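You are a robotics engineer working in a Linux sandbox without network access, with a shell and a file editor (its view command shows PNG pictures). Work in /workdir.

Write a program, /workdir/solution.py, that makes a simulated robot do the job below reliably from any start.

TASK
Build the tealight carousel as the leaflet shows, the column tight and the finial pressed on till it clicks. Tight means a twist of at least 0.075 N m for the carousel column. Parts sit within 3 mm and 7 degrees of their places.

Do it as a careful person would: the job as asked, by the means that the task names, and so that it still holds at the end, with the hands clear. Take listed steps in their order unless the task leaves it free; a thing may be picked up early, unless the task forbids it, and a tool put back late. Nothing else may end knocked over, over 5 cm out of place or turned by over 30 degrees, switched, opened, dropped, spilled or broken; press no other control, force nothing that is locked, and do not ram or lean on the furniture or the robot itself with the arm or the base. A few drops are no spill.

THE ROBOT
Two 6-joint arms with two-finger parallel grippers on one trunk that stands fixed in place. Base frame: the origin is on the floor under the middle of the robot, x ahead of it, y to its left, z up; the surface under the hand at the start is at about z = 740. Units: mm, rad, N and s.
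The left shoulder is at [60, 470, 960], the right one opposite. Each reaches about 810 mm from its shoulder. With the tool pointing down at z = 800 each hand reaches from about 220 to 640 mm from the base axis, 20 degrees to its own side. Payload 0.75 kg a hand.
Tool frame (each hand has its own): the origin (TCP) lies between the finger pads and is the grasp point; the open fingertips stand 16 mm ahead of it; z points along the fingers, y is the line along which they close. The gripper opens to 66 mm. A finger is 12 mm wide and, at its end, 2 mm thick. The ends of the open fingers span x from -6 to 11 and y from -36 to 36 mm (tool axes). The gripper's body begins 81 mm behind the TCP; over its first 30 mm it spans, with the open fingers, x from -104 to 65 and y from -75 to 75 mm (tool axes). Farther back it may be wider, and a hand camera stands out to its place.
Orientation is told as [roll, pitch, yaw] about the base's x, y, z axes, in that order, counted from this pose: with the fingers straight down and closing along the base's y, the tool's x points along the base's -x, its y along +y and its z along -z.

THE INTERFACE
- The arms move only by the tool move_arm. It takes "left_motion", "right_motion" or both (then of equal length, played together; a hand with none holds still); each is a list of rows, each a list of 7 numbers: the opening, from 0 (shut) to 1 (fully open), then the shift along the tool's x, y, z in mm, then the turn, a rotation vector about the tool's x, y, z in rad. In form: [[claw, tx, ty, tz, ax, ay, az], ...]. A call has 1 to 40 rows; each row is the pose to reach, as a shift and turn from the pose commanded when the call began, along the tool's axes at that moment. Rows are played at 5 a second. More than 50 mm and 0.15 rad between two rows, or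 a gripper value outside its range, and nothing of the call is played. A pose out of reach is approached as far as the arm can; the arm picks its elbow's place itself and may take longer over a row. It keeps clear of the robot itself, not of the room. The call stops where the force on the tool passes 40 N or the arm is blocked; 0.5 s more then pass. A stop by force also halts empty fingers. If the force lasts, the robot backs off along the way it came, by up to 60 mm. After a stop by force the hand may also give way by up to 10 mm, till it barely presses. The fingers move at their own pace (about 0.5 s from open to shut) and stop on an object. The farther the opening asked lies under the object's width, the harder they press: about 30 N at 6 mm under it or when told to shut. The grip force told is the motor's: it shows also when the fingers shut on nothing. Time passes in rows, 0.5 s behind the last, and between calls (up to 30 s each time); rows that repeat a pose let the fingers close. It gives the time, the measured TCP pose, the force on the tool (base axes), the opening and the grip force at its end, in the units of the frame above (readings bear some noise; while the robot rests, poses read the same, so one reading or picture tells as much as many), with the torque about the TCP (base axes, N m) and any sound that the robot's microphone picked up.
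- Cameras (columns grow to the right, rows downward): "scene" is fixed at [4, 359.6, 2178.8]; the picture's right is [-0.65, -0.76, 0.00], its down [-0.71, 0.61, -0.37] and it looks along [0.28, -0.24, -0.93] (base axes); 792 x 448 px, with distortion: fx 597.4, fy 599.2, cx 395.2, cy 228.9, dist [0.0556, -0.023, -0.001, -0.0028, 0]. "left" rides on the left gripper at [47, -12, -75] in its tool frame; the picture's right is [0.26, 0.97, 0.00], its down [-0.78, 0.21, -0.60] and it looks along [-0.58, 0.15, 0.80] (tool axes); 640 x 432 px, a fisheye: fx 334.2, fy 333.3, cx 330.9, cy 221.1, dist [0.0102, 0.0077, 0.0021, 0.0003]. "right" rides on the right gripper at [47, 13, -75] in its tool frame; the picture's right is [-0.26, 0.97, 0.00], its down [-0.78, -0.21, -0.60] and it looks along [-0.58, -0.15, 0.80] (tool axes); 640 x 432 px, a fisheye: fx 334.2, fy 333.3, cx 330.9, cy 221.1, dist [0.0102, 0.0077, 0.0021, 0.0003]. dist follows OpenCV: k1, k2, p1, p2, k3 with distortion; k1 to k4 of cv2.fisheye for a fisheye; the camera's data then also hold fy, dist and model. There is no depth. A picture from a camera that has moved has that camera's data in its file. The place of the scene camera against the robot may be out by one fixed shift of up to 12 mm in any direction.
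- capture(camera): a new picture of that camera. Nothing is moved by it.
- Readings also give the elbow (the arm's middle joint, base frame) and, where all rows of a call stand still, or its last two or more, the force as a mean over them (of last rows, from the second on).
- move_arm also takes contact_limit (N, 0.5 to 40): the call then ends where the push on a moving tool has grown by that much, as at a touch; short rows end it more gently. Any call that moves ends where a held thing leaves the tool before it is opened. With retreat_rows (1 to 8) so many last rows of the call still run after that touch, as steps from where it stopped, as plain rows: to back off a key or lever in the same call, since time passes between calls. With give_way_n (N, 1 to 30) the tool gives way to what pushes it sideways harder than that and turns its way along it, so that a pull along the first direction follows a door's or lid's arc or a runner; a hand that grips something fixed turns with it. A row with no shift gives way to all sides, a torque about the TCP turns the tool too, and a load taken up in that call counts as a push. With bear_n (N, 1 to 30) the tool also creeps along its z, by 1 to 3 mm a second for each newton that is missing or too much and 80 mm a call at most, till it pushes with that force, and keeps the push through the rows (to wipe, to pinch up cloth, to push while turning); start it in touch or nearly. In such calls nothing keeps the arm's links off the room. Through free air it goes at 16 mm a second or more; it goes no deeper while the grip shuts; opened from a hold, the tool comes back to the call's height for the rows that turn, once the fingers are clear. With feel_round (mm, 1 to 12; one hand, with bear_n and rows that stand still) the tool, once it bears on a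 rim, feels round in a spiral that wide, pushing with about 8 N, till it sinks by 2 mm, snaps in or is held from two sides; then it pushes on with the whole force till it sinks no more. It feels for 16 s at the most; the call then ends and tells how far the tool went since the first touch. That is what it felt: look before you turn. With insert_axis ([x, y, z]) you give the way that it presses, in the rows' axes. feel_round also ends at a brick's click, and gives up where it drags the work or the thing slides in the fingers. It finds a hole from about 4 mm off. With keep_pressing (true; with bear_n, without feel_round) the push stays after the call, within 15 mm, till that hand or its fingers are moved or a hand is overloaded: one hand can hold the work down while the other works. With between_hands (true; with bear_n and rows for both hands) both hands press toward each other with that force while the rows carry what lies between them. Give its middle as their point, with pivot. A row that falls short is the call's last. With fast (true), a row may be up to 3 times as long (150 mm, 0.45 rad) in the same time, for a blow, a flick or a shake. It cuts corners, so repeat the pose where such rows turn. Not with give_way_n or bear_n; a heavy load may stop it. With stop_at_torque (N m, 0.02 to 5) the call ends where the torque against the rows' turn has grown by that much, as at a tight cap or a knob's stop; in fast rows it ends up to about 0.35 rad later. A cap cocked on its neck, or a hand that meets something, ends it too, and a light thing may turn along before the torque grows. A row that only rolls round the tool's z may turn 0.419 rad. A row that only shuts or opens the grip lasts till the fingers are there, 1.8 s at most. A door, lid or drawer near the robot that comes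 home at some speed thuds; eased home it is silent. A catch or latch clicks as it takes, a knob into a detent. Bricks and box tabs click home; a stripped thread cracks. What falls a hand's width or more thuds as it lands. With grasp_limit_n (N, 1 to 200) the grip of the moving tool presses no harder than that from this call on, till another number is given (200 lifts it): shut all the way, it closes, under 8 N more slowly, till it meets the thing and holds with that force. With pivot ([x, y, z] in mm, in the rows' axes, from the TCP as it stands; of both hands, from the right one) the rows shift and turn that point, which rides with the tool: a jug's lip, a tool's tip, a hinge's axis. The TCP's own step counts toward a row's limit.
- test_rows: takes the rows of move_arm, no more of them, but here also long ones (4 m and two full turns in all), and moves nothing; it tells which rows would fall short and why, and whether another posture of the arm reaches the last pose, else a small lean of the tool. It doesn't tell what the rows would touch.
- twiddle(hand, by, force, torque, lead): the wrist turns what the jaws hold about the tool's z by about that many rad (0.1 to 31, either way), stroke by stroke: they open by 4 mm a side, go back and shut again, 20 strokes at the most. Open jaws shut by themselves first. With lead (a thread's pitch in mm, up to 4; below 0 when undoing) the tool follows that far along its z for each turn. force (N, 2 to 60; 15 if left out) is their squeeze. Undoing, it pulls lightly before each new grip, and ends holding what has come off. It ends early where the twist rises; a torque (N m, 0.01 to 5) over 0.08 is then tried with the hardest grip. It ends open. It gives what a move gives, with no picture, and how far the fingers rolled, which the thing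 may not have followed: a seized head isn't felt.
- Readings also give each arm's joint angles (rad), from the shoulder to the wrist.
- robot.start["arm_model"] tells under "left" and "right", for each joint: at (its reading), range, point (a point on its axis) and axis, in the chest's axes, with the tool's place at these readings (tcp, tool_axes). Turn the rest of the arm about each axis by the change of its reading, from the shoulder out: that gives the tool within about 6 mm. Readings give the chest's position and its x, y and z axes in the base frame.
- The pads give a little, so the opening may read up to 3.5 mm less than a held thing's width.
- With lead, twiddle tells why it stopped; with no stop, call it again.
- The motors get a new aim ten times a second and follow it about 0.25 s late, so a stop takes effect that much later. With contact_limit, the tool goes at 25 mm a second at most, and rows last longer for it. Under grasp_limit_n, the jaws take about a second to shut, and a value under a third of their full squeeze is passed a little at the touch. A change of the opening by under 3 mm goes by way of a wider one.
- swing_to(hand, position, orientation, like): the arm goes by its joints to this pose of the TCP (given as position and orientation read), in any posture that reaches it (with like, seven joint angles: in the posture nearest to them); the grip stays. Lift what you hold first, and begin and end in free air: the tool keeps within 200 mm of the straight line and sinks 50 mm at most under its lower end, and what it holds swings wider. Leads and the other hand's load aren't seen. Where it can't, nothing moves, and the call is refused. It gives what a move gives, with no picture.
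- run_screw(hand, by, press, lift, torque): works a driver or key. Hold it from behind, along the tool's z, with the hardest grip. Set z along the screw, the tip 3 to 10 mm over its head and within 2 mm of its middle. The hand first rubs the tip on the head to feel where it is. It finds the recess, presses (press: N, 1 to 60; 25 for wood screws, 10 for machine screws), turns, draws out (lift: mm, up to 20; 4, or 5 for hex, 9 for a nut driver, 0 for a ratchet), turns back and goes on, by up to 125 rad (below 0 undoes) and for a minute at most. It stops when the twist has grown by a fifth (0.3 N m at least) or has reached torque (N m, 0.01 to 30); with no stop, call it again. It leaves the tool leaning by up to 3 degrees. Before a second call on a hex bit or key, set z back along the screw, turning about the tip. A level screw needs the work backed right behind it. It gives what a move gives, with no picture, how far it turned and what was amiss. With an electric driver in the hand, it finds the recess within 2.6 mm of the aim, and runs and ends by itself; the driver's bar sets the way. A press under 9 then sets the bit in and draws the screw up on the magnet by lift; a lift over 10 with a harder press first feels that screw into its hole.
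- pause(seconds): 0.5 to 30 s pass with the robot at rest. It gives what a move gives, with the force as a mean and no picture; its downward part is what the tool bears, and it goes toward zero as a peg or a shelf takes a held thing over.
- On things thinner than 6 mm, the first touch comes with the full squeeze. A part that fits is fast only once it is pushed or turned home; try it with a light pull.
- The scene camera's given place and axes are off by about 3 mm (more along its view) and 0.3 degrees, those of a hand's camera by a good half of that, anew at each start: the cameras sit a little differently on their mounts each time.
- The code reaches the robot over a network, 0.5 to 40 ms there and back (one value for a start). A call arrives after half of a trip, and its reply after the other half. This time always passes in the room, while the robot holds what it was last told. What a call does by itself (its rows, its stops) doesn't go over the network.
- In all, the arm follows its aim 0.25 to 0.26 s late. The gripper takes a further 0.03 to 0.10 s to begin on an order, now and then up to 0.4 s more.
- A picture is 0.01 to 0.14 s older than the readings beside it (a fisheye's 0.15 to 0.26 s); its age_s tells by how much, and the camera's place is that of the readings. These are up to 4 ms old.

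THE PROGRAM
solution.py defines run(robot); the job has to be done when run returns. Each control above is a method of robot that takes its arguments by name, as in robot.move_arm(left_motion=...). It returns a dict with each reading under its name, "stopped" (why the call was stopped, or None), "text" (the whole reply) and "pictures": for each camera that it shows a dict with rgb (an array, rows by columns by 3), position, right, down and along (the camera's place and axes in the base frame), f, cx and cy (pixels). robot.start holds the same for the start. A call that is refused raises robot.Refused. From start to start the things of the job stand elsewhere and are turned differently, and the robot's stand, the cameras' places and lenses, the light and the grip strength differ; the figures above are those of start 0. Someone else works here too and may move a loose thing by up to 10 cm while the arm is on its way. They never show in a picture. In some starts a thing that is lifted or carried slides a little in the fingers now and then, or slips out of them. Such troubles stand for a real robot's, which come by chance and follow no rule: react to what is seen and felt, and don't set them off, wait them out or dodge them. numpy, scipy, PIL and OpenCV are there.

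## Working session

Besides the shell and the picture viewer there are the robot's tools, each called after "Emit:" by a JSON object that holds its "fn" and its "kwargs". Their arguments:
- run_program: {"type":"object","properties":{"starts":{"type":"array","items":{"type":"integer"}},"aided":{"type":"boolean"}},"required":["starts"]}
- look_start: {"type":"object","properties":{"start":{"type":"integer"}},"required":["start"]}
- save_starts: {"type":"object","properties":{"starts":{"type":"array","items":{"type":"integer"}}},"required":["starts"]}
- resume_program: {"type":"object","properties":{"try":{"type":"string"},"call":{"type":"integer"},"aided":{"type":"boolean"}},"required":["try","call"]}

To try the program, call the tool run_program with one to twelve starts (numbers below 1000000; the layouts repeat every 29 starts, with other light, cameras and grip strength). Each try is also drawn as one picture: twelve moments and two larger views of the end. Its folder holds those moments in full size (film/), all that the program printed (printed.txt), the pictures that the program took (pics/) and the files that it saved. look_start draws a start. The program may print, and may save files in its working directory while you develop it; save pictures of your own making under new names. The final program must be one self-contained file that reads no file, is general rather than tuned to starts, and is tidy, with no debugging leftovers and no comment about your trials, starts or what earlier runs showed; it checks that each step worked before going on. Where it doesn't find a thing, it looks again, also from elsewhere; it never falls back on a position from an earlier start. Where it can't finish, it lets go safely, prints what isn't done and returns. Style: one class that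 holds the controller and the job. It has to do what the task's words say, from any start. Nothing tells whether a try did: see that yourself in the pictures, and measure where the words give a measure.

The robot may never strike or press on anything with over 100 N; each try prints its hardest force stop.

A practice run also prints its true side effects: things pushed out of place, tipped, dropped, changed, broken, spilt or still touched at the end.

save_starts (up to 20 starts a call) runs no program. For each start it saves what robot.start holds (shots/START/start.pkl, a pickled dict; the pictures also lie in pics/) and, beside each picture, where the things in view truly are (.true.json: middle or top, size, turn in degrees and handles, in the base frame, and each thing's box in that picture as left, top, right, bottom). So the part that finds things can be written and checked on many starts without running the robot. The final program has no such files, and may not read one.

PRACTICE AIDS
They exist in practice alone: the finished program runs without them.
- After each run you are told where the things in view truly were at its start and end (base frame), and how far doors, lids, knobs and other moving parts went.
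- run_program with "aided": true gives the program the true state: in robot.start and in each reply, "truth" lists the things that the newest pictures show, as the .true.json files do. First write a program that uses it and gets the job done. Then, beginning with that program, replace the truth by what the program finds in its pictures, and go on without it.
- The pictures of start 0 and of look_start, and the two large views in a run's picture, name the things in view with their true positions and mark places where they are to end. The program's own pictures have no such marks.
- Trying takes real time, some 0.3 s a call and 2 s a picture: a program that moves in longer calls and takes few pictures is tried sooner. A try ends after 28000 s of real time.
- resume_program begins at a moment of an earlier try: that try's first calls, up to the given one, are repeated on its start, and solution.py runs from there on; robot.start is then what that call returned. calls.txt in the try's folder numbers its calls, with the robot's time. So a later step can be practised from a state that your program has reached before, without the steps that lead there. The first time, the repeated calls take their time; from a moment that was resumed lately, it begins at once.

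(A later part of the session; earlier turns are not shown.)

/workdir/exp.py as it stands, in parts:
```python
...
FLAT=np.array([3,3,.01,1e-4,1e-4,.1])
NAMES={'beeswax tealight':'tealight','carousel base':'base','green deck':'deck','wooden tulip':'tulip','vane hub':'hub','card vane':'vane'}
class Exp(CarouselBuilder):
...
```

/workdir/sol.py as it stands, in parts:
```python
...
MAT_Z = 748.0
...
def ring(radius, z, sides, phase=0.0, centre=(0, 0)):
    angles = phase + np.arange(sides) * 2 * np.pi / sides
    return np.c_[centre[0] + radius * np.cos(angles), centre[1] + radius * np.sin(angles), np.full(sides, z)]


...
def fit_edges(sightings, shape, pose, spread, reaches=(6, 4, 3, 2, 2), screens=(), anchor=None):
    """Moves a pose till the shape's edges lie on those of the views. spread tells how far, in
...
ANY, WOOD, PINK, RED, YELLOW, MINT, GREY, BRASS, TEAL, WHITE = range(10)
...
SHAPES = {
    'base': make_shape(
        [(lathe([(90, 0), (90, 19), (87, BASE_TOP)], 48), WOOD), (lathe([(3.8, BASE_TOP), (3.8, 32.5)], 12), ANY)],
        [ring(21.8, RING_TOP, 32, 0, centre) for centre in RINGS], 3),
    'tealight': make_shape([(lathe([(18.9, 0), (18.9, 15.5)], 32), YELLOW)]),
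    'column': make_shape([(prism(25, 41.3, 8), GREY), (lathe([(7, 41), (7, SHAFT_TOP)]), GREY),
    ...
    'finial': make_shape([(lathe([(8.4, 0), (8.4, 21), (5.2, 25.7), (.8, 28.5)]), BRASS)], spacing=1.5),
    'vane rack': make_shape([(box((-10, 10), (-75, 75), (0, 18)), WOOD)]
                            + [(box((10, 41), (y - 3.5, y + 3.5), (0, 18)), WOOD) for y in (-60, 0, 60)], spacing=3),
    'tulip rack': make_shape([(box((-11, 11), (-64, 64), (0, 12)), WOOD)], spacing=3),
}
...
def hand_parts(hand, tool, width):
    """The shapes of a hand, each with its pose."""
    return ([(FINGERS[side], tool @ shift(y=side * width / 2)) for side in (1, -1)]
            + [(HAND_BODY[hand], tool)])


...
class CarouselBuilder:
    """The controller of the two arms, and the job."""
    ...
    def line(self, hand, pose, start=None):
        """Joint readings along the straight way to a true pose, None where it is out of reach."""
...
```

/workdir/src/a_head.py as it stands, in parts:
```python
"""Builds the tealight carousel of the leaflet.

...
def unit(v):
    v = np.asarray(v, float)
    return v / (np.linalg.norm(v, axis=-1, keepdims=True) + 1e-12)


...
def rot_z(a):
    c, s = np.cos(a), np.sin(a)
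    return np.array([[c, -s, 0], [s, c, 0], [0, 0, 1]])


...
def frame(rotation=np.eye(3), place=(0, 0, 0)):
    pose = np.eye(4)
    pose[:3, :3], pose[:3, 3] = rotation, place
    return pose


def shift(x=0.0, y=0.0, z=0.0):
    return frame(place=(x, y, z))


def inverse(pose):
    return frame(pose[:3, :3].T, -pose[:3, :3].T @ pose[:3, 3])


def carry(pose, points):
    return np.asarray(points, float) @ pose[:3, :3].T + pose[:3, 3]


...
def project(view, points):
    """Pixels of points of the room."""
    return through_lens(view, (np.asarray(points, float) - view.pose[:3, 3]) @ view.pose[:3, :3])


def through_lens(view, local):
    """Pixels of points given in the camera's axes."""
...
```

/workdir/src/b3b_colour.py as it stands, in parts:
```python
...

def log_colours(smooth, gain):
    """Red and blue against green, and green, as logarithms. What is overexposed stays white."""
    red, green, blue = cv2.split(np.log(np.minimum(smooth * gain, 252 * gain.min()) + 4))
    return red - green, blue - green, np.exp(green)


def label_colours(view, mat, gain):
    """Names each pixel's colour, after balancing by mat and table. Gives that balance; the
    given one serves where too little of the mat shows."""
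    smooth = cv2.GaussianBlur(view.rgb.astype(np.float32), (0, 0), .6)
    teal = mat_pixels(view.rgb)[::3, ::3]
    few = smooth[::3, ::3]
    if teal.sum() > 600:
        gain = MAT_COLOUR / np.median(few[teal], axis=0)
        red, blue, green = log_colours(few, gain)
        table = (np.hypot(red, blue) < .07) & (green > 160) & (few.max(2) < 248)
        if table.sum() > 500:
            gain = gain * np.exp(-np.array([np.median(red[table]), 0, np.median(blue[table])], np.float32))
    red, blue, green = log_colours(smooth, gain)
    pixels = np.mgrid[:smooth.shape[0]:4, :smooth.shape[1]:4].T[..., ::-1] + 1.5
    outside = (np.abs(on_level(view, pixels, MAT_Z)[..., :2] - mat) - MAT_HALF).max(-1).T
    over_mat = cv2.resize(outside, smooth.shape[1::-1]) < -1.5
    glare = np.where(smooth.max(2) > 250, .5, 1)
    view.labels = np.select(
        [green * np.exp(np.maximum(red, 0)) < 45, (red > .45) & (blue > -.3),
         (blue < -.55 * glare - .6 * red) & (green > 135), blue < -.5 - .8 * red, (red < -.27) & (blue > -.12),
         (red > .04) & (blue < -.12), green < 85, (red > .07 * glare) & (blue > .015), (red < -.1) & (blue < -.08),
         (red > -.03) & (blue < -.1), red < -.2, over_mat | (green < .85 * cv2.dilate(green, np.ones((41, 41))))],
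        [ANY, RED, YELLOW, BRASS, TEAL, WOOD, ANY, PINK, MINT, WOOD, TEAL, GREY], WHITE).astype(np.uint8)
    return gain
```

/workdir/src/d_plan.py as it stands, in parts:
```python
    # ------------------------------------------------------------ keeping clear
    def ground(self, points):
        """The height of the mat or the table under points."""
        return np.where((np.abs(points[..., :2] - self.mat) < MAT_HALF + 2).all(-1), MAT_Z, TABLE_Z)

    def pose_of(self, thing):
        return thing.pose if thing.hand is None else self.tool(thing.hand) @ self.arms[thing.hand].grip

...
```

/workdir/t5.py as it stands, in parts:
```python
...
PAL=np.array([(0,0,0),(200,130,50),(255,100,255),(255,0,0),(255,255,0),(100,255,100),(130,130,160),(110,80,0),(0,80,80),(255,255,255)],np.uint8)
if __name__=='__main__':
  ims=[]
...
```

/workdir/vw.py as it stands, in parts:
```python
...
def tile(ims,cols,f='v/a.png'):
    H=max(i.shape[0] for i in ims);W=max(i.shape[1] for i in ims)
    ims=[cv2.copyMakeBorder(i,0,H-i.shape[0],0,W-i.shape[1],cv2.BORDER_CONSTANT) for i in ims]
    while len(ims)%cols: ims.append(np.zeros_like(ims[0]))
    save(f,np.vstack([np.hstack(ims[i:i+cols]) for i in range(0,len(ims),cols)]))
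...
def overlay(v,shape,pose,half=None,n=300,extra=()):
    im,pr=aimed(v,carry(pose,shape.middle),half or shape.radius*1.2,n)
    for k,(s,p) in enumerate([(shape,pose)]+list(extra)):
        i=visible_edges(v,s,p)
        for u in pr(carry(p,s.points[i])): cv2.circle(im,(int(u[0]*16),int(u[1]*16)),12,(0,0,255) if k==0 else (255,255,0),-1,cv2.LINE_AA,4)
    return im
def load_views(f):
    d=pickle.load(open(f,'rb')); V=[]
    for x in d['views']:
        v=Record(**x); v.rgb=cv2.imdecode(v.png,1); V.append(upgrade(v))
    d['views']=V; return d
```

View /workdir/v/a.png

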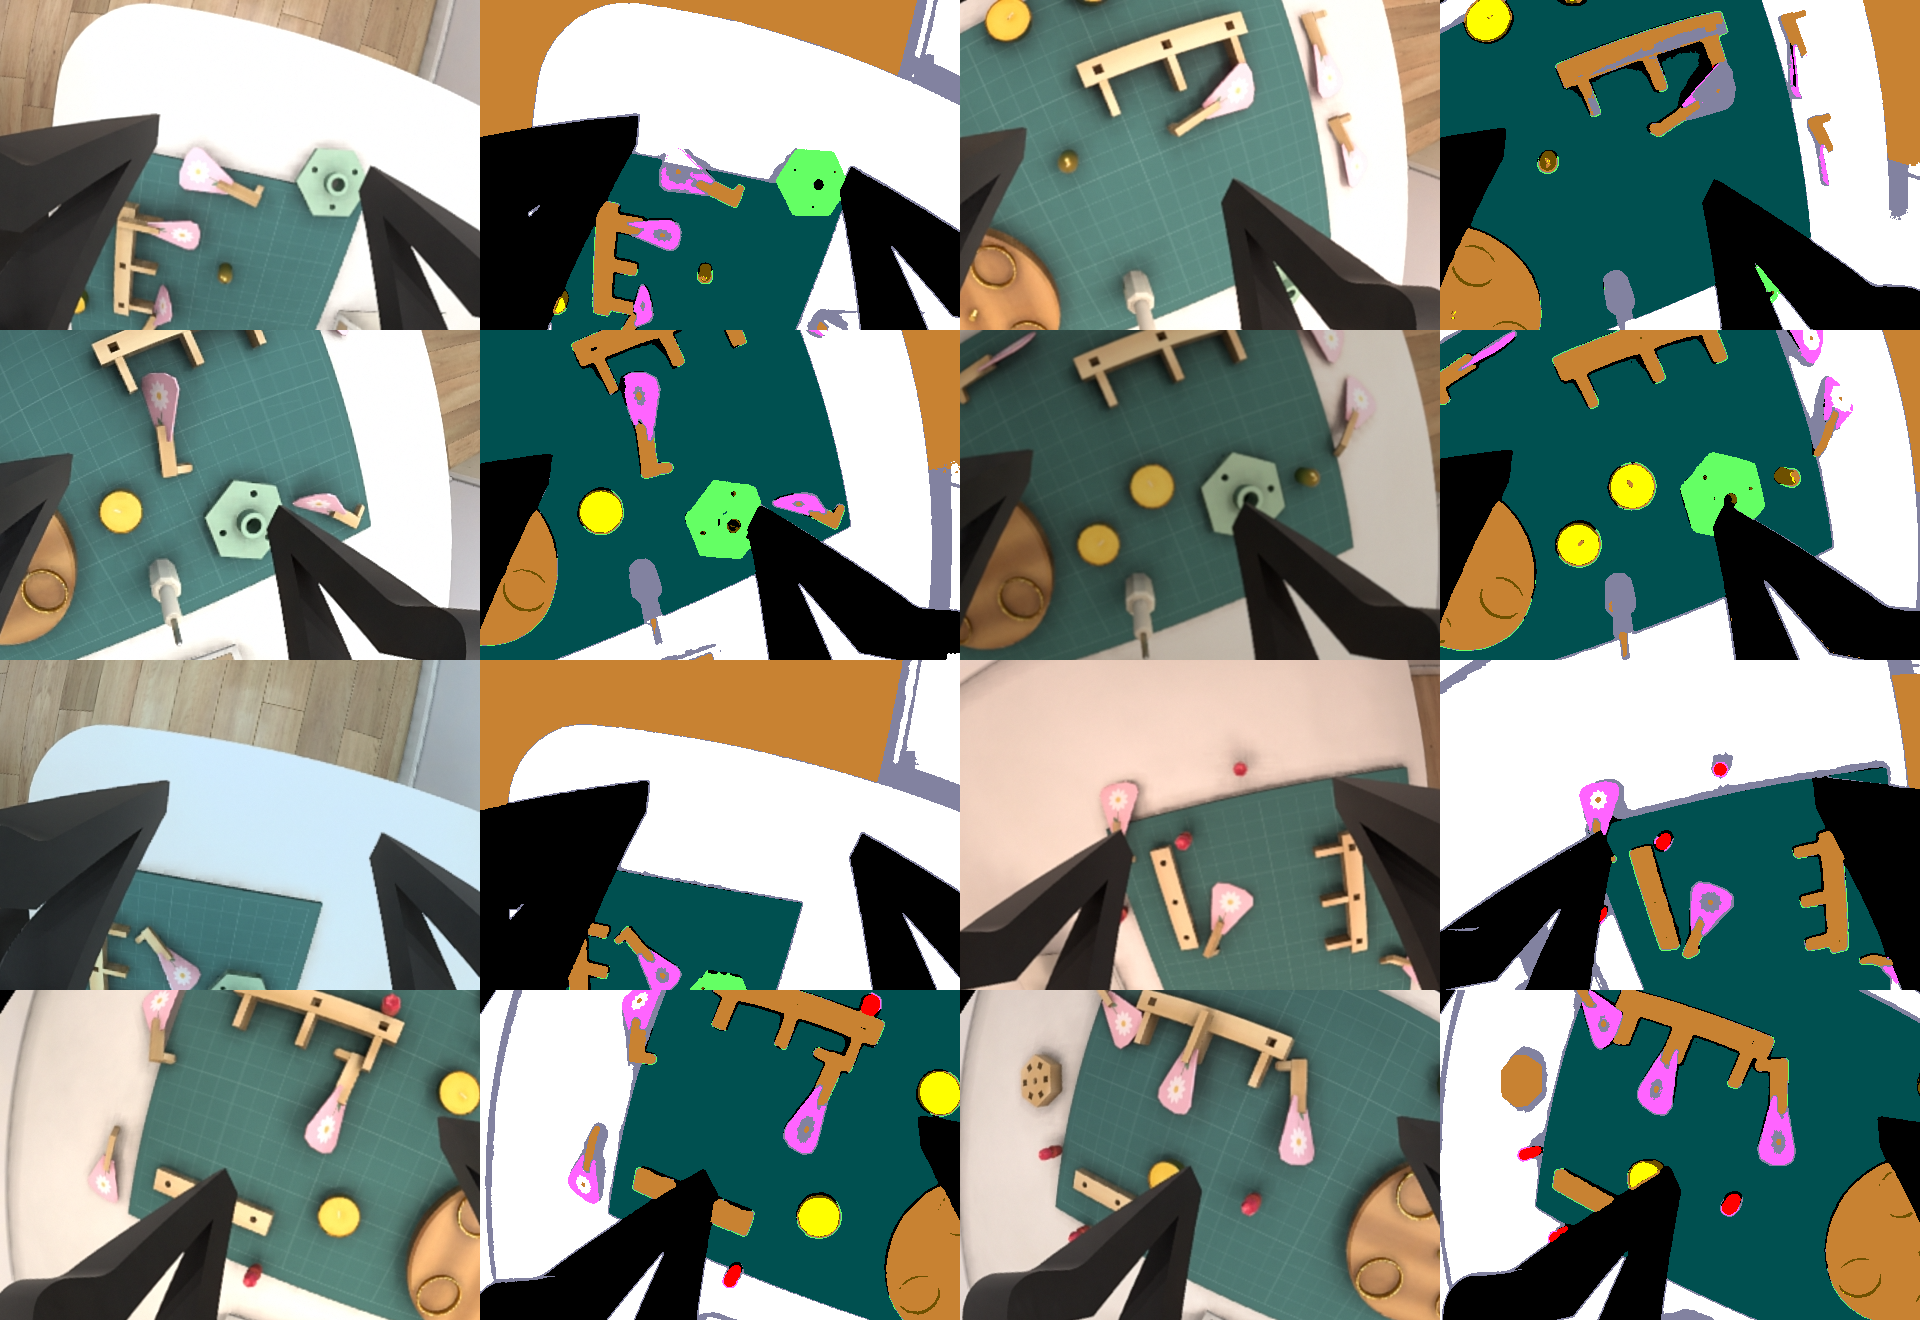

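```bash
cd /workdir; python3 - <<'E'
s=open('src/b3b_colour.py').read()
old=s[s.index("def log_colours"):s.index("def label_colours")]
s=s.replace(old,'''def log_colours(smooth, gain):
    """The logarithms of red and blue against green, and green. An overexposed channel
    counts as much as the brightest one."""
    balanced = smooth * gain
    brightest = np.maximum.reduce(cv2.split(balanced))[..., None]
    red, green, blue = cv2.split(np.log(np.where(smooth > 249, brightest, balanced) + 4))
    return red - green, blue - green, np.exp(green)


''').replace("(few.max(2) < 248)","(few[..., 1:].max(2) < 248)").replace("np.where(smooth.max(2) > 250, .5, 1)","np.where(smooth[..., 0] > 249, .5, 1)")
s+='''

def match_table():
    """How well a colour of a part (row) agrees with the colour of a pixel (column)."""
    table = np.full((10, 10), -.6, np.float32)
    table[:, [TEAL, WHITE]] = -1
    np.fill_diagonal(table, 1)
    for part, pixel, value in ((PINK, WOOD, 0), (WOOD, PINK, 0), (PINK, GREY, -.1), (PINK, WHITE, -.5),
                               (WOOD, BRASS, .5), (YELLOW, BRASS, .5), (YELLOW, WOOD, 0), (BRASS, YELLOW, .3),
                               (BRASS, WOOD, .1), (GREY, WHITE, 0), (RED, PINK, .3), (RED, WOOD, 0)):
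        table[part, pixel] = value
    table[ANY] = table[:, ANY] = 0
    return table


MATCH = match_table()


def labels_at(view, local):
    """The colours that a view has at points given in its camera's axes."""
    pixels = (through_lens(view, local) + .5).astype(np.int32)
    x, y = pixels[..., 0], pixels[..., 1]
    rows, columns = view.labels.shape
    return view.labels[y.clip(0, rows - 1), x.clip(0, columns - 1)] * ((x >= 0) & (x < columns) & (y >= 0) & (y < rows))


def colour_scores(views, shape, poses, count=160):
    """For each of many poses: the area of the shape that has the right colour in the views less
    what has a wrong one, and the area that could be judged, both in square mm."""
    coloured = np.flatnonzero(shape.colours)
    index = coloured[np.unique(np.linspace(0, len(coloured) - 1, count).astype(int))]
    points, normals = shape.skin[index].astype(np.float32), shape.normals[index].astype(np.float32)
    score, judged = np.zeros(len(poses)), np.zeros(len(poses))
    for view in views:
        local = (inverse(view.pose) @ poses).astype(np.float32)
        turned = local[:, :3, :3].transpose(0, 2, 1)
        toward = -np.einsum('nij,nj->ni', turned, unit(local[:, :3, :3] @ shape.middle + local[:, :3, 3]))
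        facing = np.maximum(toward @ normals.T, 0)
        labels = labels_at(view, points @ turned + local[:, None, :3, 3])
        score += (facing * MATCH[shape.colours[index], labels]).sum(1)
        judged += (facing * (labels > 0)).sum(1)
    area = shape.patch * len(coloured) / len(index)
    return score * area, judged * area


def without(views, screens):
    """Copies of views in which the pixels of known shapes have no colour."""
    copies = [Record(**{**vars(view), 'labels': view.labels.copy()}) for view in views]
    for view in copies:
        for shape, pose in screens:
            points = carry(pose, shape.points)
            if ((points[::8] - view.pose[:3, 3]) @ view.pose[:3, 2]).min() > 15:
                pixels = project(view, points).round().astype(np.int32)
                for solid in range(len(shape.planes)):
                    outline = cv2.convexHull(pixels[shape.owner == solid])
                    cv2.fillConvexPoly(view.labels, outline, ANY)
                    cv2.polylines(view.labels, [outline], True, ANY, 2)
    return copies


def about(pivot, rotations, places):
    """Poses with these rotations that put a part's point pivot at these places."""
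    poses = np.tile(np.eye(4), (len(rotations), 1, 1))
    poses[:, :3, :3], poses[:, :3, 3] = rotations, places - rotations @ pivot
    return poses


def climb(merit, shape, pose, spread, rounds=6, axes=np.eye(3)):
    """Shakes a pose by spread (shift and turn along axes), ever less, and keeps to where its
    merit is highest. Gives the pose and that merit."""
    chance = np.random.default_rng(0)
    for _ in range(rounds):
        steps = (chance.normal(size=(100, 2, 3)) * np.reshape(spread, (2, 3)) @ axes.T).reshape(-1, 6)
        steps[0] = 0
        for _ in range(2):
            poses = about(shape.middle, Rotation.from_rotvec(steps[:, 3:]).as_matrix() @ pose[:3, :3],
                          carry(pose, shape.middle) + steps[:, :3])
            merits = merit(poses)
            best = np.argsort(-merits)
            steps = np.array([steps[best[0]], steps[best[:4]].mean(0), steps[best[:10]].mean(0)])
        pose, spread = poses[best[0]], np.multiply(spread, .7)
    return pose, merits[best[0]]


def orientations(rolls, pitches, yaws):
    return Rotation.from_euler('xyz', [(a, b, c) for a in rolls for b in pitches for c in yaws], True).as_matrix()


# For each kind: the colour that marks it, a point amid that colour, the heights over the ground
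# and the breadth at which it is looked for, and the ways in which it stands or lies.
ROUND = np.arange(0, 360, 15)
MARKS = {
    'base': (WOOD, (0, 0, 22), (22,), 45, orientations([0], [0], [0])),
    'tealight': (YELLOW, (0, 0, 15), (15,), 9, orientations([0], [0], [0])),
    'deck': (MINT, (0, 0, 12), (12,), 18, orientations([0], [0], range(0, 60, 10))),
    'hub': (WOOD, (0, 0, 18), (18,), 13, orientations([0], [0], range(0, 60, 10))),
    'tulip': (RED, (0, 0, 28), (28, 8), 4, orientations([0], [0], [0])),
    'column': (GREY, (0, 0, 25), (25, 12), 7, orientations([0], [0], [0])),
    'finial': (BRASS, (0, 0, 14), (14, 8), 4, orientations([0], [0], [0])),
    'vane': (PINK, (62, 0, 7), (5, 14, 24), 8, orientations(ROUND, (-24, -12, 0, 14, 30), range(0, 360, 12))),
}
FALLEN = np.vstack([orientations([180], [0], (0, 30)), orientations([0], [90], ROUND)])
E
cat > src/c2_find.py <<'E'

    # ------------------------------------------------------------------ finding
    def screens(self, *skipped):
        """The shapes and poses of all known things but the skipped ones."""
        return [(SHAPES[thing.kind], self.pose_of(thing)) for thing in self.things
                if not thing.lost and not any(thing is other for other in skipped)]

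    def candidates(self, kind, views, centre=None, radius=None):
        """Places at which the views show the colour of a kind, the likeliest first."""
        colour, _, heights, breadth, _ = MARKS[kind]
        low, high = self.mat - [210, 560], self.mat + [250, 560]
        if centre is not None:
            low, high = np.maximum(low, centre[:2] - radius - breadth), np.minimum(high, centre[:2] + radius + breadth)
        flat = np.moveaxis(np.mgrid[low[0]:high[0]:4, low[1]:high[1]:4], 0, -1)
        layers, maps = [], []
        for height in heights:
            layers.append(np.dstack([flat, self.ground(flat) + height]))
            labels = np.array([labels_at(view, carry(inverse(view.pose), layers[-1]).astype(np.float32))
                               for view in views])
            maps.append(cv2.GaussianBlur((labels == colour).sum(0) / ((labels > 0).sum(0) + .5), (0, 0), breadth / 4))
        best, level = np.max(maps, 0), np.argmax(maps, 0)
        peaks = np.argwhere((best >= cv2.dilate(best, np.ones((9, 9)))) & (best > .05))
        return [layers[level[i, j]][i, j] for i, j in peaks[np.argsort(-best[tuple(peaks.T)])]]

    def views_of(self, views, place, count=4):
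        """The views that show most around a place, the nearest first."""
        around = place + np.vstack([ring(12, 0, 4), ring(45, 0, 8)])
        shown = [np.mean((labels_at(view, carry(inverse(view.pose), around)) > 0) * np.repeat([2, .5], [4, 8]))
                 / np.linalg.norm(view.pose[:3, 3] - place) for view in views]
        return [views[i] for i in np.argsort(shown)[::-1][:count] if shown[i] > 0]

    def lying_merit(self, views, shape, count=160):
        """A measure of poses: how well their colours fit and how well they rest on the ground."""
        corners = shape.corners[::len(shape.corners) // 40 + 1]

        def merit(poses):
            points = corners @ poses[:, :3, :3].transpose(0, 2, 1) + poses[:, None, :3, 3]
            gap = (points[..., 2] - self.ground(points, -2)).min(1)
            unrest = np.maximum(-gap - 1, 0) + np.clip(gap - 2, 0, 10) / 4
            return colour_scores(views, shape, poses, count)[0] / len(views) - unrest * shape.radius * .6
        return merit

    def upright(self, kind, pose):
        """The pose set level on the ground, if it nearly is so; else None."""
        rim = carry(pose, ring(12 if kind in ('deck', 'hub', 'base') else 2, 0, 8))
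        ground = self.ground(rim).max()
        if pose[2, 2] > np.cos(.07 if SHAPES[kind].radius > 25 else .2) and abs(pose[2, 3] - ground) < 4:
            return frame(rot_z(np.arctan2(pose[1, 0], pose[0, 0])), [*pose[:2, 3], ground])
        return None

    def judge(self, kind, pose, views, screens, spread=FREE, reaches=(6, 4, 3, 2, 2)):
        """Fits a part's edges from a rough pose. Gives the pose and the trust in it, 0 to 1."""
        shape = SHAPES[kind]
        pose, agreement, count = fit_edges(views, shape, pose, spread, reaches, screens)
        score, judged = (value[0] for value in colour_scores(views, shape, pose[None]))
        share = max(score, 0) / (judged + 12 * shape.radius ** .5)
        return Record(kind=kind, pose=pose, score=score / len(views), agreement=agreement, share=share,
                      trust=np.sqrt(agreement * share * count / (count + 8)))

    def identify(self, kind, place, views, screens, fallen):
        """The pose of a part of this kind that best explains the views near a place."""
        shape, (_, pivot, heights, breadth, rotations) = SHAPES[kind], MARKS[kind]
        views = self.views_of(views, place)
        if not views:
            return None
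        level = kind != 'vane' and not fallen
        if level:
            place = np.r_[place[:2], self.ground(place) + heights[0]]
        elif kind != 'vane':
            rotations = np.vstack([rotations, FALLEN])
        poses = about(np.array(pivot, float), rotations, place)
        merits = self.lying_merit(views[:3], shape, 70)(poses)
        merit, found = self.lying_merit(views, shape), []
        for _ in range(1 if level else 7):
            pose = poses[merits.argmax()]
            merits[np.einsum('nij,ij->n', poses[:, :3, :3], pose[:3, :3]) > 2.6] = -np.inf
            reach = max(breadth / 3, 3)
            found.append(climb(merit, shape, pose, [reach, reach, 1.5, .01, .01, .1] if level
                               else [reach, reach, 3, .12, .12, .12]))
        found = [self.judge(kind, self.spun(kind, pose, views, screens), views, screens)
                 for pose, _ in sorted(found, key=lambda option: -option[1])[:4]]
        best = max(found, key=lambda option: option.agreement * merit(option.pose[None])[0])
        level = self.upright(kind, best.pose) if kind != 'vane' else None
        if level is not None:
            best = max(best, self.judge(kind, level, views, screens, LEVEL, (3, 2)),
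                       key=lambda option: option.trust + .06 * (option.pose[2, 2] > .99999))
        return best

    def spun(self, kind, pose, views, screens):
        """The pose turned about its axis so that rings, holes and flats lie as in the views."""
        period, count = SYMMETRY.get(kind, (0, 0))
        if not count:
            return pose
        shape = SHAPES[kind]
        pose = fit_edges(views, shape, pose, LEVEL, (8, 5, 3), screens)[0]
        options = [fit_edges(views[:2], shape, pose @ frame(rot_z(period * k / count)), LEVEL, (5, 2), screens)
                   for k in range(count)]
        return max(options, key=lambda option: option[1])[0]

    def find(self, kind, views, screens, centre=None, radius=None, fallen=False, tries=4):
        """A part of this kind that the views show and that is not one of the screens, or None."""
        views, best = without(views, screens), None
        for place in self.candidates(kind, views, centre, radius)[:tries]:
            found = self.identify(kind, place, views, screens, fallen)
            if found and (best is None or found.trust > best.trust):
                best = found
            if best and best.trust > .68:
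                break
        return best if best and best.trust > TRUST else None
E
python3 - <<'E'
s=open('/workdir/src/d_plan.py').read()
s=s.replace("def ground(self, points):","def ground(self, points, margin=1.0):").replace("MAT_HALF + 2).all(-1)","MAT_HALF + margin).all(-1)")
open('/workdir/src/d_plan.py','w').write(s)
s=open('/workdir/src/b3b_colour.py').read()
s+='''# The turn after which a part looks the same again, and in how many steps that is tried.
SYMMETRY = {'base': (np.pi / 2, 10), 'deck': (2 * np.pi / 3, 2), 'column': (np.pi / 4, 3)}
# How far a fit may shift and turn a part: one that lies anyhow, and one that stands level.
FREE = np.array([3, 3, 3, .1, .1, .1])
LEVEL = np.array([3, 3, .01, 1e-4, 1e-4, .1])
TRUST = .45
'''
open('/workdir/src/b3b_colour.py','w').write(s)
E
cat build.sh; sh build.sh; cat > t6.py <<'E'
from vw import *
import time,sys
NAMES={'beeswax tealight':'tealight','carousel base':'base','green deck':'deck','wooden tulip':'tulip','vane hub':'hub','card vane':'vane'}
KIT=(('base',1),('tealight',4),('deck',1),('tulip',3),('hub',1),('column',1),('finial',1),('vane',6))
def detect(f):
    d=load_views(f); V=[v for v in d['views'] if v.on_grid or getattr(v,'good',False)]; s=CarouselBuilder.__new__(CarouselBuilder); s.mat=d['mat']; s.things=[]
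    for v in V: label_colours(v,s.mat,np.ones(3,np.float32)); v.screens=hand_parts(v.hand,v.tool,v.width)[:2]
    for k,x,y in (('vane rack',-90,255),('vane rack',-90,-255),('tulip rack',115,-290)): s.things.append(Record(kind=k,pose=shift(*(s.mat+[x,y]),MAT_Z),hand=None,lost=False))
    out=[]; T={}
    for kind,n in KIT:
        t=time.time()
        for i in range(n):
            r=s.find(kind,V,s.screens())
            if r: r.hand=None; r.lost=False; s.things.append(r)
            else: out.append('MISSING '+kind); break
        T[kind]=round(time.time()-t,1)
    return s,V,d,out,T
if __name__=='__main__':
  ims=[]
  for k in sys.argv[2:]:
    s,V,d,out,T=detect('runs/%s_start%s/survey.pkl'%(sys.argv[1],k)); tr=[(NAMES[t['name']],np.array(t['centre']),t) for t in d['truth'] if t['name'] in NAMES]
    off=np.array([454 if s.mat[0]<479 else 504,np.round(s.mat[1]/50)*50])-s.mat; line=[]
    for t in s.things[3:]:
        c=carry(t.pose,[41,0,3] if t.kind=='vane' else SHAPES[t.kind].middle)+[*off,0]; m=[(np.linalg.norm(c-p),i) for i,(n,p,_) in enumerate(tr) if n==t.kind]
        e,i=min(m) if m else (0,None); tilt=np.degrees(np.arccos(min(t.pose[2,2],1))); dt=tilt-tr[i][2]['tilt'] if m else tilt
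        bad=e>3 or abs(dt)>5 or t.trust<.6
        line.append('%s%.0f'%(t.kind[:2],t.trust*100)+('(e%.0f t%.0f/%.0f a%.2f s%.2f)'%(e,tilt,tilt-dt,t.agreement,t.share) if bad else ''))
        if bad:
            for v in s.views_of(V,carry(t.pose,SHAPES[t.kind].middle),2): im=overlay(v,SHAPES[t.kind],t.pose,n=190); cv2.putText(im,'%s %s'%(k,line[-1][:9]),(2,12),0,.4,(255,255,0)); ims.append(im)
    print(k,len(V),' '.join(line),out,'%.0fs'%sum(T.values()))
  print(T)
  if ims: tile(ims[:60],10)
E
python3 t6.py 008 0 1 2 3 4 5
```

```text
cd /workdir; cat src/*.py > sol.py  File "<stdin>", line 13
    s+='''
       ^
SyntaxError: unterminated triple-quoted string literal (detected at line 114)
Traceback (most recent call last):
  File "/workdir/t6.py", line 1, in <module>
    from vw import *
  File "/workdir/vw.py", line 1, in <module>
    from sol import *
  File "/workdir/sol.py", line 719
    def screens(self, *skipped):
IndentationError: unexpected indent
```

```bash
cd /workdir; python3 - <<'E'
s=open('src/b3b_colour.py').read()
s=s[:s.index("# The turn after which")]
old=s[s.index("def log_colours"):s.index("def label_colours")]
s=s.replace(old,'''def log_colours(smooth, gain):
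    """The logarithms of red and blue against green, and green. An overexposed channel
    counts as much as the brightest one."""
    balanced = smooth * gain
    brightest = np.maximum.reduce(cv2.split(balanced))[..., None]
    red, green, blue = cv2.split(np.log(np.where(smooth > 249, brightest, balanced) + 4))
    return red - green, blue - green, np.exp(green)


''').replace("(few.max(2) < 248)","(few[..., 1:].max(2) < 248)").replace("np.where(smooth.max(2) > 250, .5, 1)","np.where(smooth[..., 0] > 249, .5, 1)")
open('src/b3b_colour.py','w').write(s)
E
cat >> src/b3b_colour.py <<'E'


def match_table():
    """How well a colour of a part (row) agrees with the colour of a pixel (column)."""
    table = np.full((10, 10), -.6, np.float32)
    table[:, [TEAL, WHITE]] = -1
    np.fill_diagonal(table, 1)
    for part, pixel, value in ((PINK, WOOD, 0), (WOOD, PINK, 0), (PINK, GREY, -.1), (PINK, WHITE, -.5),
                               (WOOD, BRASS, .5), (YELLOW, BRASS, .5), (YELLOW, WOOD, 0), (BRASS, YELLOW, .3),
                               (BRASS, WOOD, .1), (GREY, WHITE, 0), (RED, PINK, .3), (RED, WOOD, 0)):
        table[part, pixel] = value
    table[ANY] = table[:, ANY] = 0
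    return table


MATCH = match_table()


def labels_at(view, local):
    """The colours that a view has at points given in its camera's axes."""
    pixels = (through_lens(view, local) + .5).astype(np.int32)
    x, y = pixels[..., 0], pixels[..., 1]
    rows, columns = view.labels.shape
    return view.labels[y.clip(0, rows - 1), x.clip(0, columns - 1)] * ((x >= 0) & (x < columns) & (y >= 0) & (y < rows))


def colour_scores(views, shape, poses, count=160):
    """For each of many poses: the area of the shape that has the right colour in the views less
    what has a wrong one, and the area that could be judged, both in square mm."""
    coloured = np.flatnonzero(shape.colours)
    index = coloured[np.unique(np.linspace(0, len(coloured) - 1, count).astype(int))]
    points, normals = shape.skin[index].astype(np.float32), shape.normals[index].astype(np.float32)
    score, judged = np.zeros(len(poses)), np.zeros(len(poses))
    for view in views:
        local = (inverse(view.pose) @ poses).astype(np.float32)
        turned = local[:, :3, :3].transpose(0, 2, 1)
        toward = -np.einsum('nij,nj->ni', turned, unit(local[:, :3, :3] @ shape.middle + local[:, :3, 3]))
        facing = np.maximum(toward @ normals.T, 0)
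        labels = labels_at(view, points @ turned + local[:, None, :3, 3])
        score += (facing * MATCH[shape.colours[index], labels]).sum(1)
        judged += (facing * (labels > 0)).sum(1)
    area = shape.patch * len(coloured) / len(index)
    return score * area, judged * area


def without(views, screens):
    """Copies of views in which the pixels of known shapes have no colour."""
    copies = [Record(**{**vars(view), 'labels': view.labels.copy()}) for view in views]
    for view in copies:
        for shape, pose in screens:
            points = carry(pose, shape.points)
            if ((points[::8] - view.pose[:3, 3]) @ view.pose[:3, 2]).min() > 15:
                pixels = project(view, points).round().astype(np.int32)
                for solid in range(len(shape.planes)):
                    outline = cv2.convexHull(pixels[shape.owner == solid])
                    cv2.fillConvexPoly(view.labels, outline, ANY)
                    cv2.polylines(view.labels, [outline], True, ANY, 2)
    return copies


def about(pivot, rotations, places):
    """Poses with these rotations that put a part's point pivot at these places."""
    poses = np.tile(np.eye(4), (len(rotations), 1, 1))
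    poses[:, :3, :3], poses[:, :3, 3] = rotations, places - rotations @ pivot
    return poses


def climb(merit, shape, pose, spread, rounds=6, axes=np.eye(3)):
    """Shakes a pose by spread (shift and turn along axes), ever less, and keeps to where its
    merit is highest. Gives the pose and that merit."""
    chance = np.random.default_rng(0)
    for _ in range(rounds):
        steps = (chance.normal(size=(100, 2, 3)) * np.reshape(spread, (2, 3)) @ axes.T).reshape(-1, 6)
        steps[0] = 0
        for _ in range(2):
            poses = about(shape.middle, Rotation.from_rotvec(steps[:, 3:]).as_matrix() @ pose[:3, :3],
                          carry(pose, shape.middle) + steps[:, :3])
            merits = merit(poses)
            best = np.argsort(-merits)
            steps = np.array([steps[best[0]], steps[best[:4]].mean(0), steps[best[:10]].mean(0)])
        pose, spread = poses[best[0]], np.multiply(spread, .7)
    return pose, merits[best[0]]


def orientations(rolls, pitches, yaws):
    return Rotation.from_euler('xyz', [(a, b, c) for a in rolls for b in pitches for c in yaws], True).as_matrix()


# For each kind: the colour that marks it, a point amid that colour, the heights over the ground
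# and the breadth at which it is looked for, and the ways in which it stands or lies.
ROUND = np.arange(0, 360, 15)
MARKS = {
    'base': (WOOD, (0, 0, 22), (22,), 45, orientations([0], [0], [0])),
    'tealight': (YELLOW, (0, 0, 15), (15,), 9, orientations([0], [0], [0])),
    'deck': (MINT, (0, 0, 12), (12,), 18, orientations([0], [0], range(0, 60, 10))),
    'hub': (WOOD, (0, 0, 18), (18,), 13, orientations([0], [0], range(0, 60, 10))),
    'tulip': (RED, (0, 0, 28), (28, 8), 4, orientations([0], [0], [0])),
    'column': (GREY, (0, 0, 25), (25, 12), 7, orientations([0], [0], [0])),
    'finial': (BRASS, (0, 0, 14), (14, 8), 4, orientations([0], [0], [0])),
    'vane': (PINK, (62, 0, 7), (5, 14, 24), 8, orientations(ROUND, (-24, -12, 0, 14, 30), range(0, 360, 12))),
}
FALLEN = np.vstack([orientations([180], [0], (0, 30)), orientations([0], [90], ROUND)])
# The turn after which a part looks the same again, and in how many steps that is tried.
SYMMETRY = {'base': (np.pi / 2, 10), 'deck': (2 * np.pi / 3, 2), 'column': (np.pi / 4, 3)}
# How far a fit may shift and turn a part: one that lies anyhow, and one that stands level.
FREE = np.array([3, 3, 3, .1, .1, .1])
LEVEL = np.array([3, 3, .01, 1e-4, 1e-4, .1])
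TRUST = .45
E
echo 'cd /workdir; cat $(LC_ALL=C ls src/*.py) > sol.py' > build.sh; mv src/c2_find.py src/cf_find.py; mv src/b3b_colour.py src/b3x_colour.py; sh build.sh; LC_ALL=C ls src;  python3 t6.py 008 0 1 2 3 4 5
```

```text
a_head.py
b1_shapes.py
b2_parts.py
b3_sight.py
b3x_colour.py
b4_reach.py
c_ctrl.py
cf_find.py
d_plan.py
0 8 ba91 te80 te84 te75 te81 de88 tu85 tu79 tu78 hu95 co93 fi74 va85 va84 va84 va81 va79 va79 [] 9s
1 10 ba90 te81 te80 te83 te78 de91 tu84 tu83 tu81 hu95 co87 fi68 va82 va86 va79 va78 va77 va76 [] 10s
2 11 ba89 te79 te84 te83 te75 de85 tu84 tu82 tu76 hu95 co49(e0 t0/0 a0.41 s0.60) fi65 va84 va82(e3 t31/31 a0.95 s0.71) va82 va83 va80 va69 [] 10s
3 12 ba89 te79 te82 te85 te80 de85 tu83 tu82 tu81 hu94 co50(e0 t0/0 a0.41 s0.62) fi75 va81 va86 va84 va74 va74 va79 [] 10s
4 8 ba88 te80 te77 te81 te75 de89 tu78 tu76 tu75 hu92 fi73 va82 va87 va74 va65 va63(e8 t173/7 a0.66 s0.60) va62 ['MISSING column'] 16s
5 6 ba91 te82 te70 te79 te58(e1 t11/23 a0.66 s0.59) de92 tu78 tu77 tu80 hu93 co88 fi75 va86 va89 va88 va82 va80 va74 [] 8s
{'base': 0.4, 'tealight': 0.5, 'deck': 0.2, 'tulip': 0.5, 'hub': 0.1, 'column': 0.9, 'finial': 0.2, 'vane': 5.3}
```

```bash
cd /workdir; python3 t6.py 008 2 3 4 5 6 7 8 9 10 11 | tail -7
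```

```text
6 10 ba89 te83 te86 te75 te76 de91 tu84 tu85 tu79 hu94 co49(e0 t5/0 a0.48 s0.52) va87 va81 va83 va76 va82 va80 ['MISSING finial'] 10s
7 9 ba91 te83 te82 te75 te79 de86 tu84 tu82 tu83 hu93 co92 fi77 va86 va82 va83 va88 va69(e6 t177/0 a0.82 s0.58) va80 [] 10s
8 11 ba87 te83 te83 te83 te81 de90 tu81 tu79 tu71 hu92 co51(e0 t5/0 a0.37 s0.72) fi70 va78 va78 va81 va55(e1 t37/37 a0.87 s0.36) va53(e1 t33/33 a0.86 s0.33) ['MISSING vane'] 16s
9 7 ba89 te82 te82 te83 te73 de87 tu82 tu75 tu74 hu94 co90 fi80 va83 va79 va79 va79 va75 va47(e303 t151/88 a0.40 s0.57) [] 12s
10 8 ba91 te84 te80 te83 te68(e3 t16/24 a0.80 s0.63) de84 tu81 tu80 tu80 hu93 co46(e0 t0/0 a0.40 s0.52) fi76 va90 va85 va80 va78 va74 va77 [] 8s
11 11 ba87 te81 te82 te81 te82 de70(e4 t11/11 a0.65 s0.77) tu85 tu79 tu74 hu92 co51(e0 t0/0 a0.40 s0.67) fi70 va87 va81 va88 va77 va67 va53(e1 t30/31 a0.87 s0.32) [] 16s
{'base': 0.5, 'tealight': 0.8, 'deck': 0.3, 'tulip': 0.7, 'hub': 0.5, 'column': 1.1, 'finial': 0.2, 'vane': 12.0}
```

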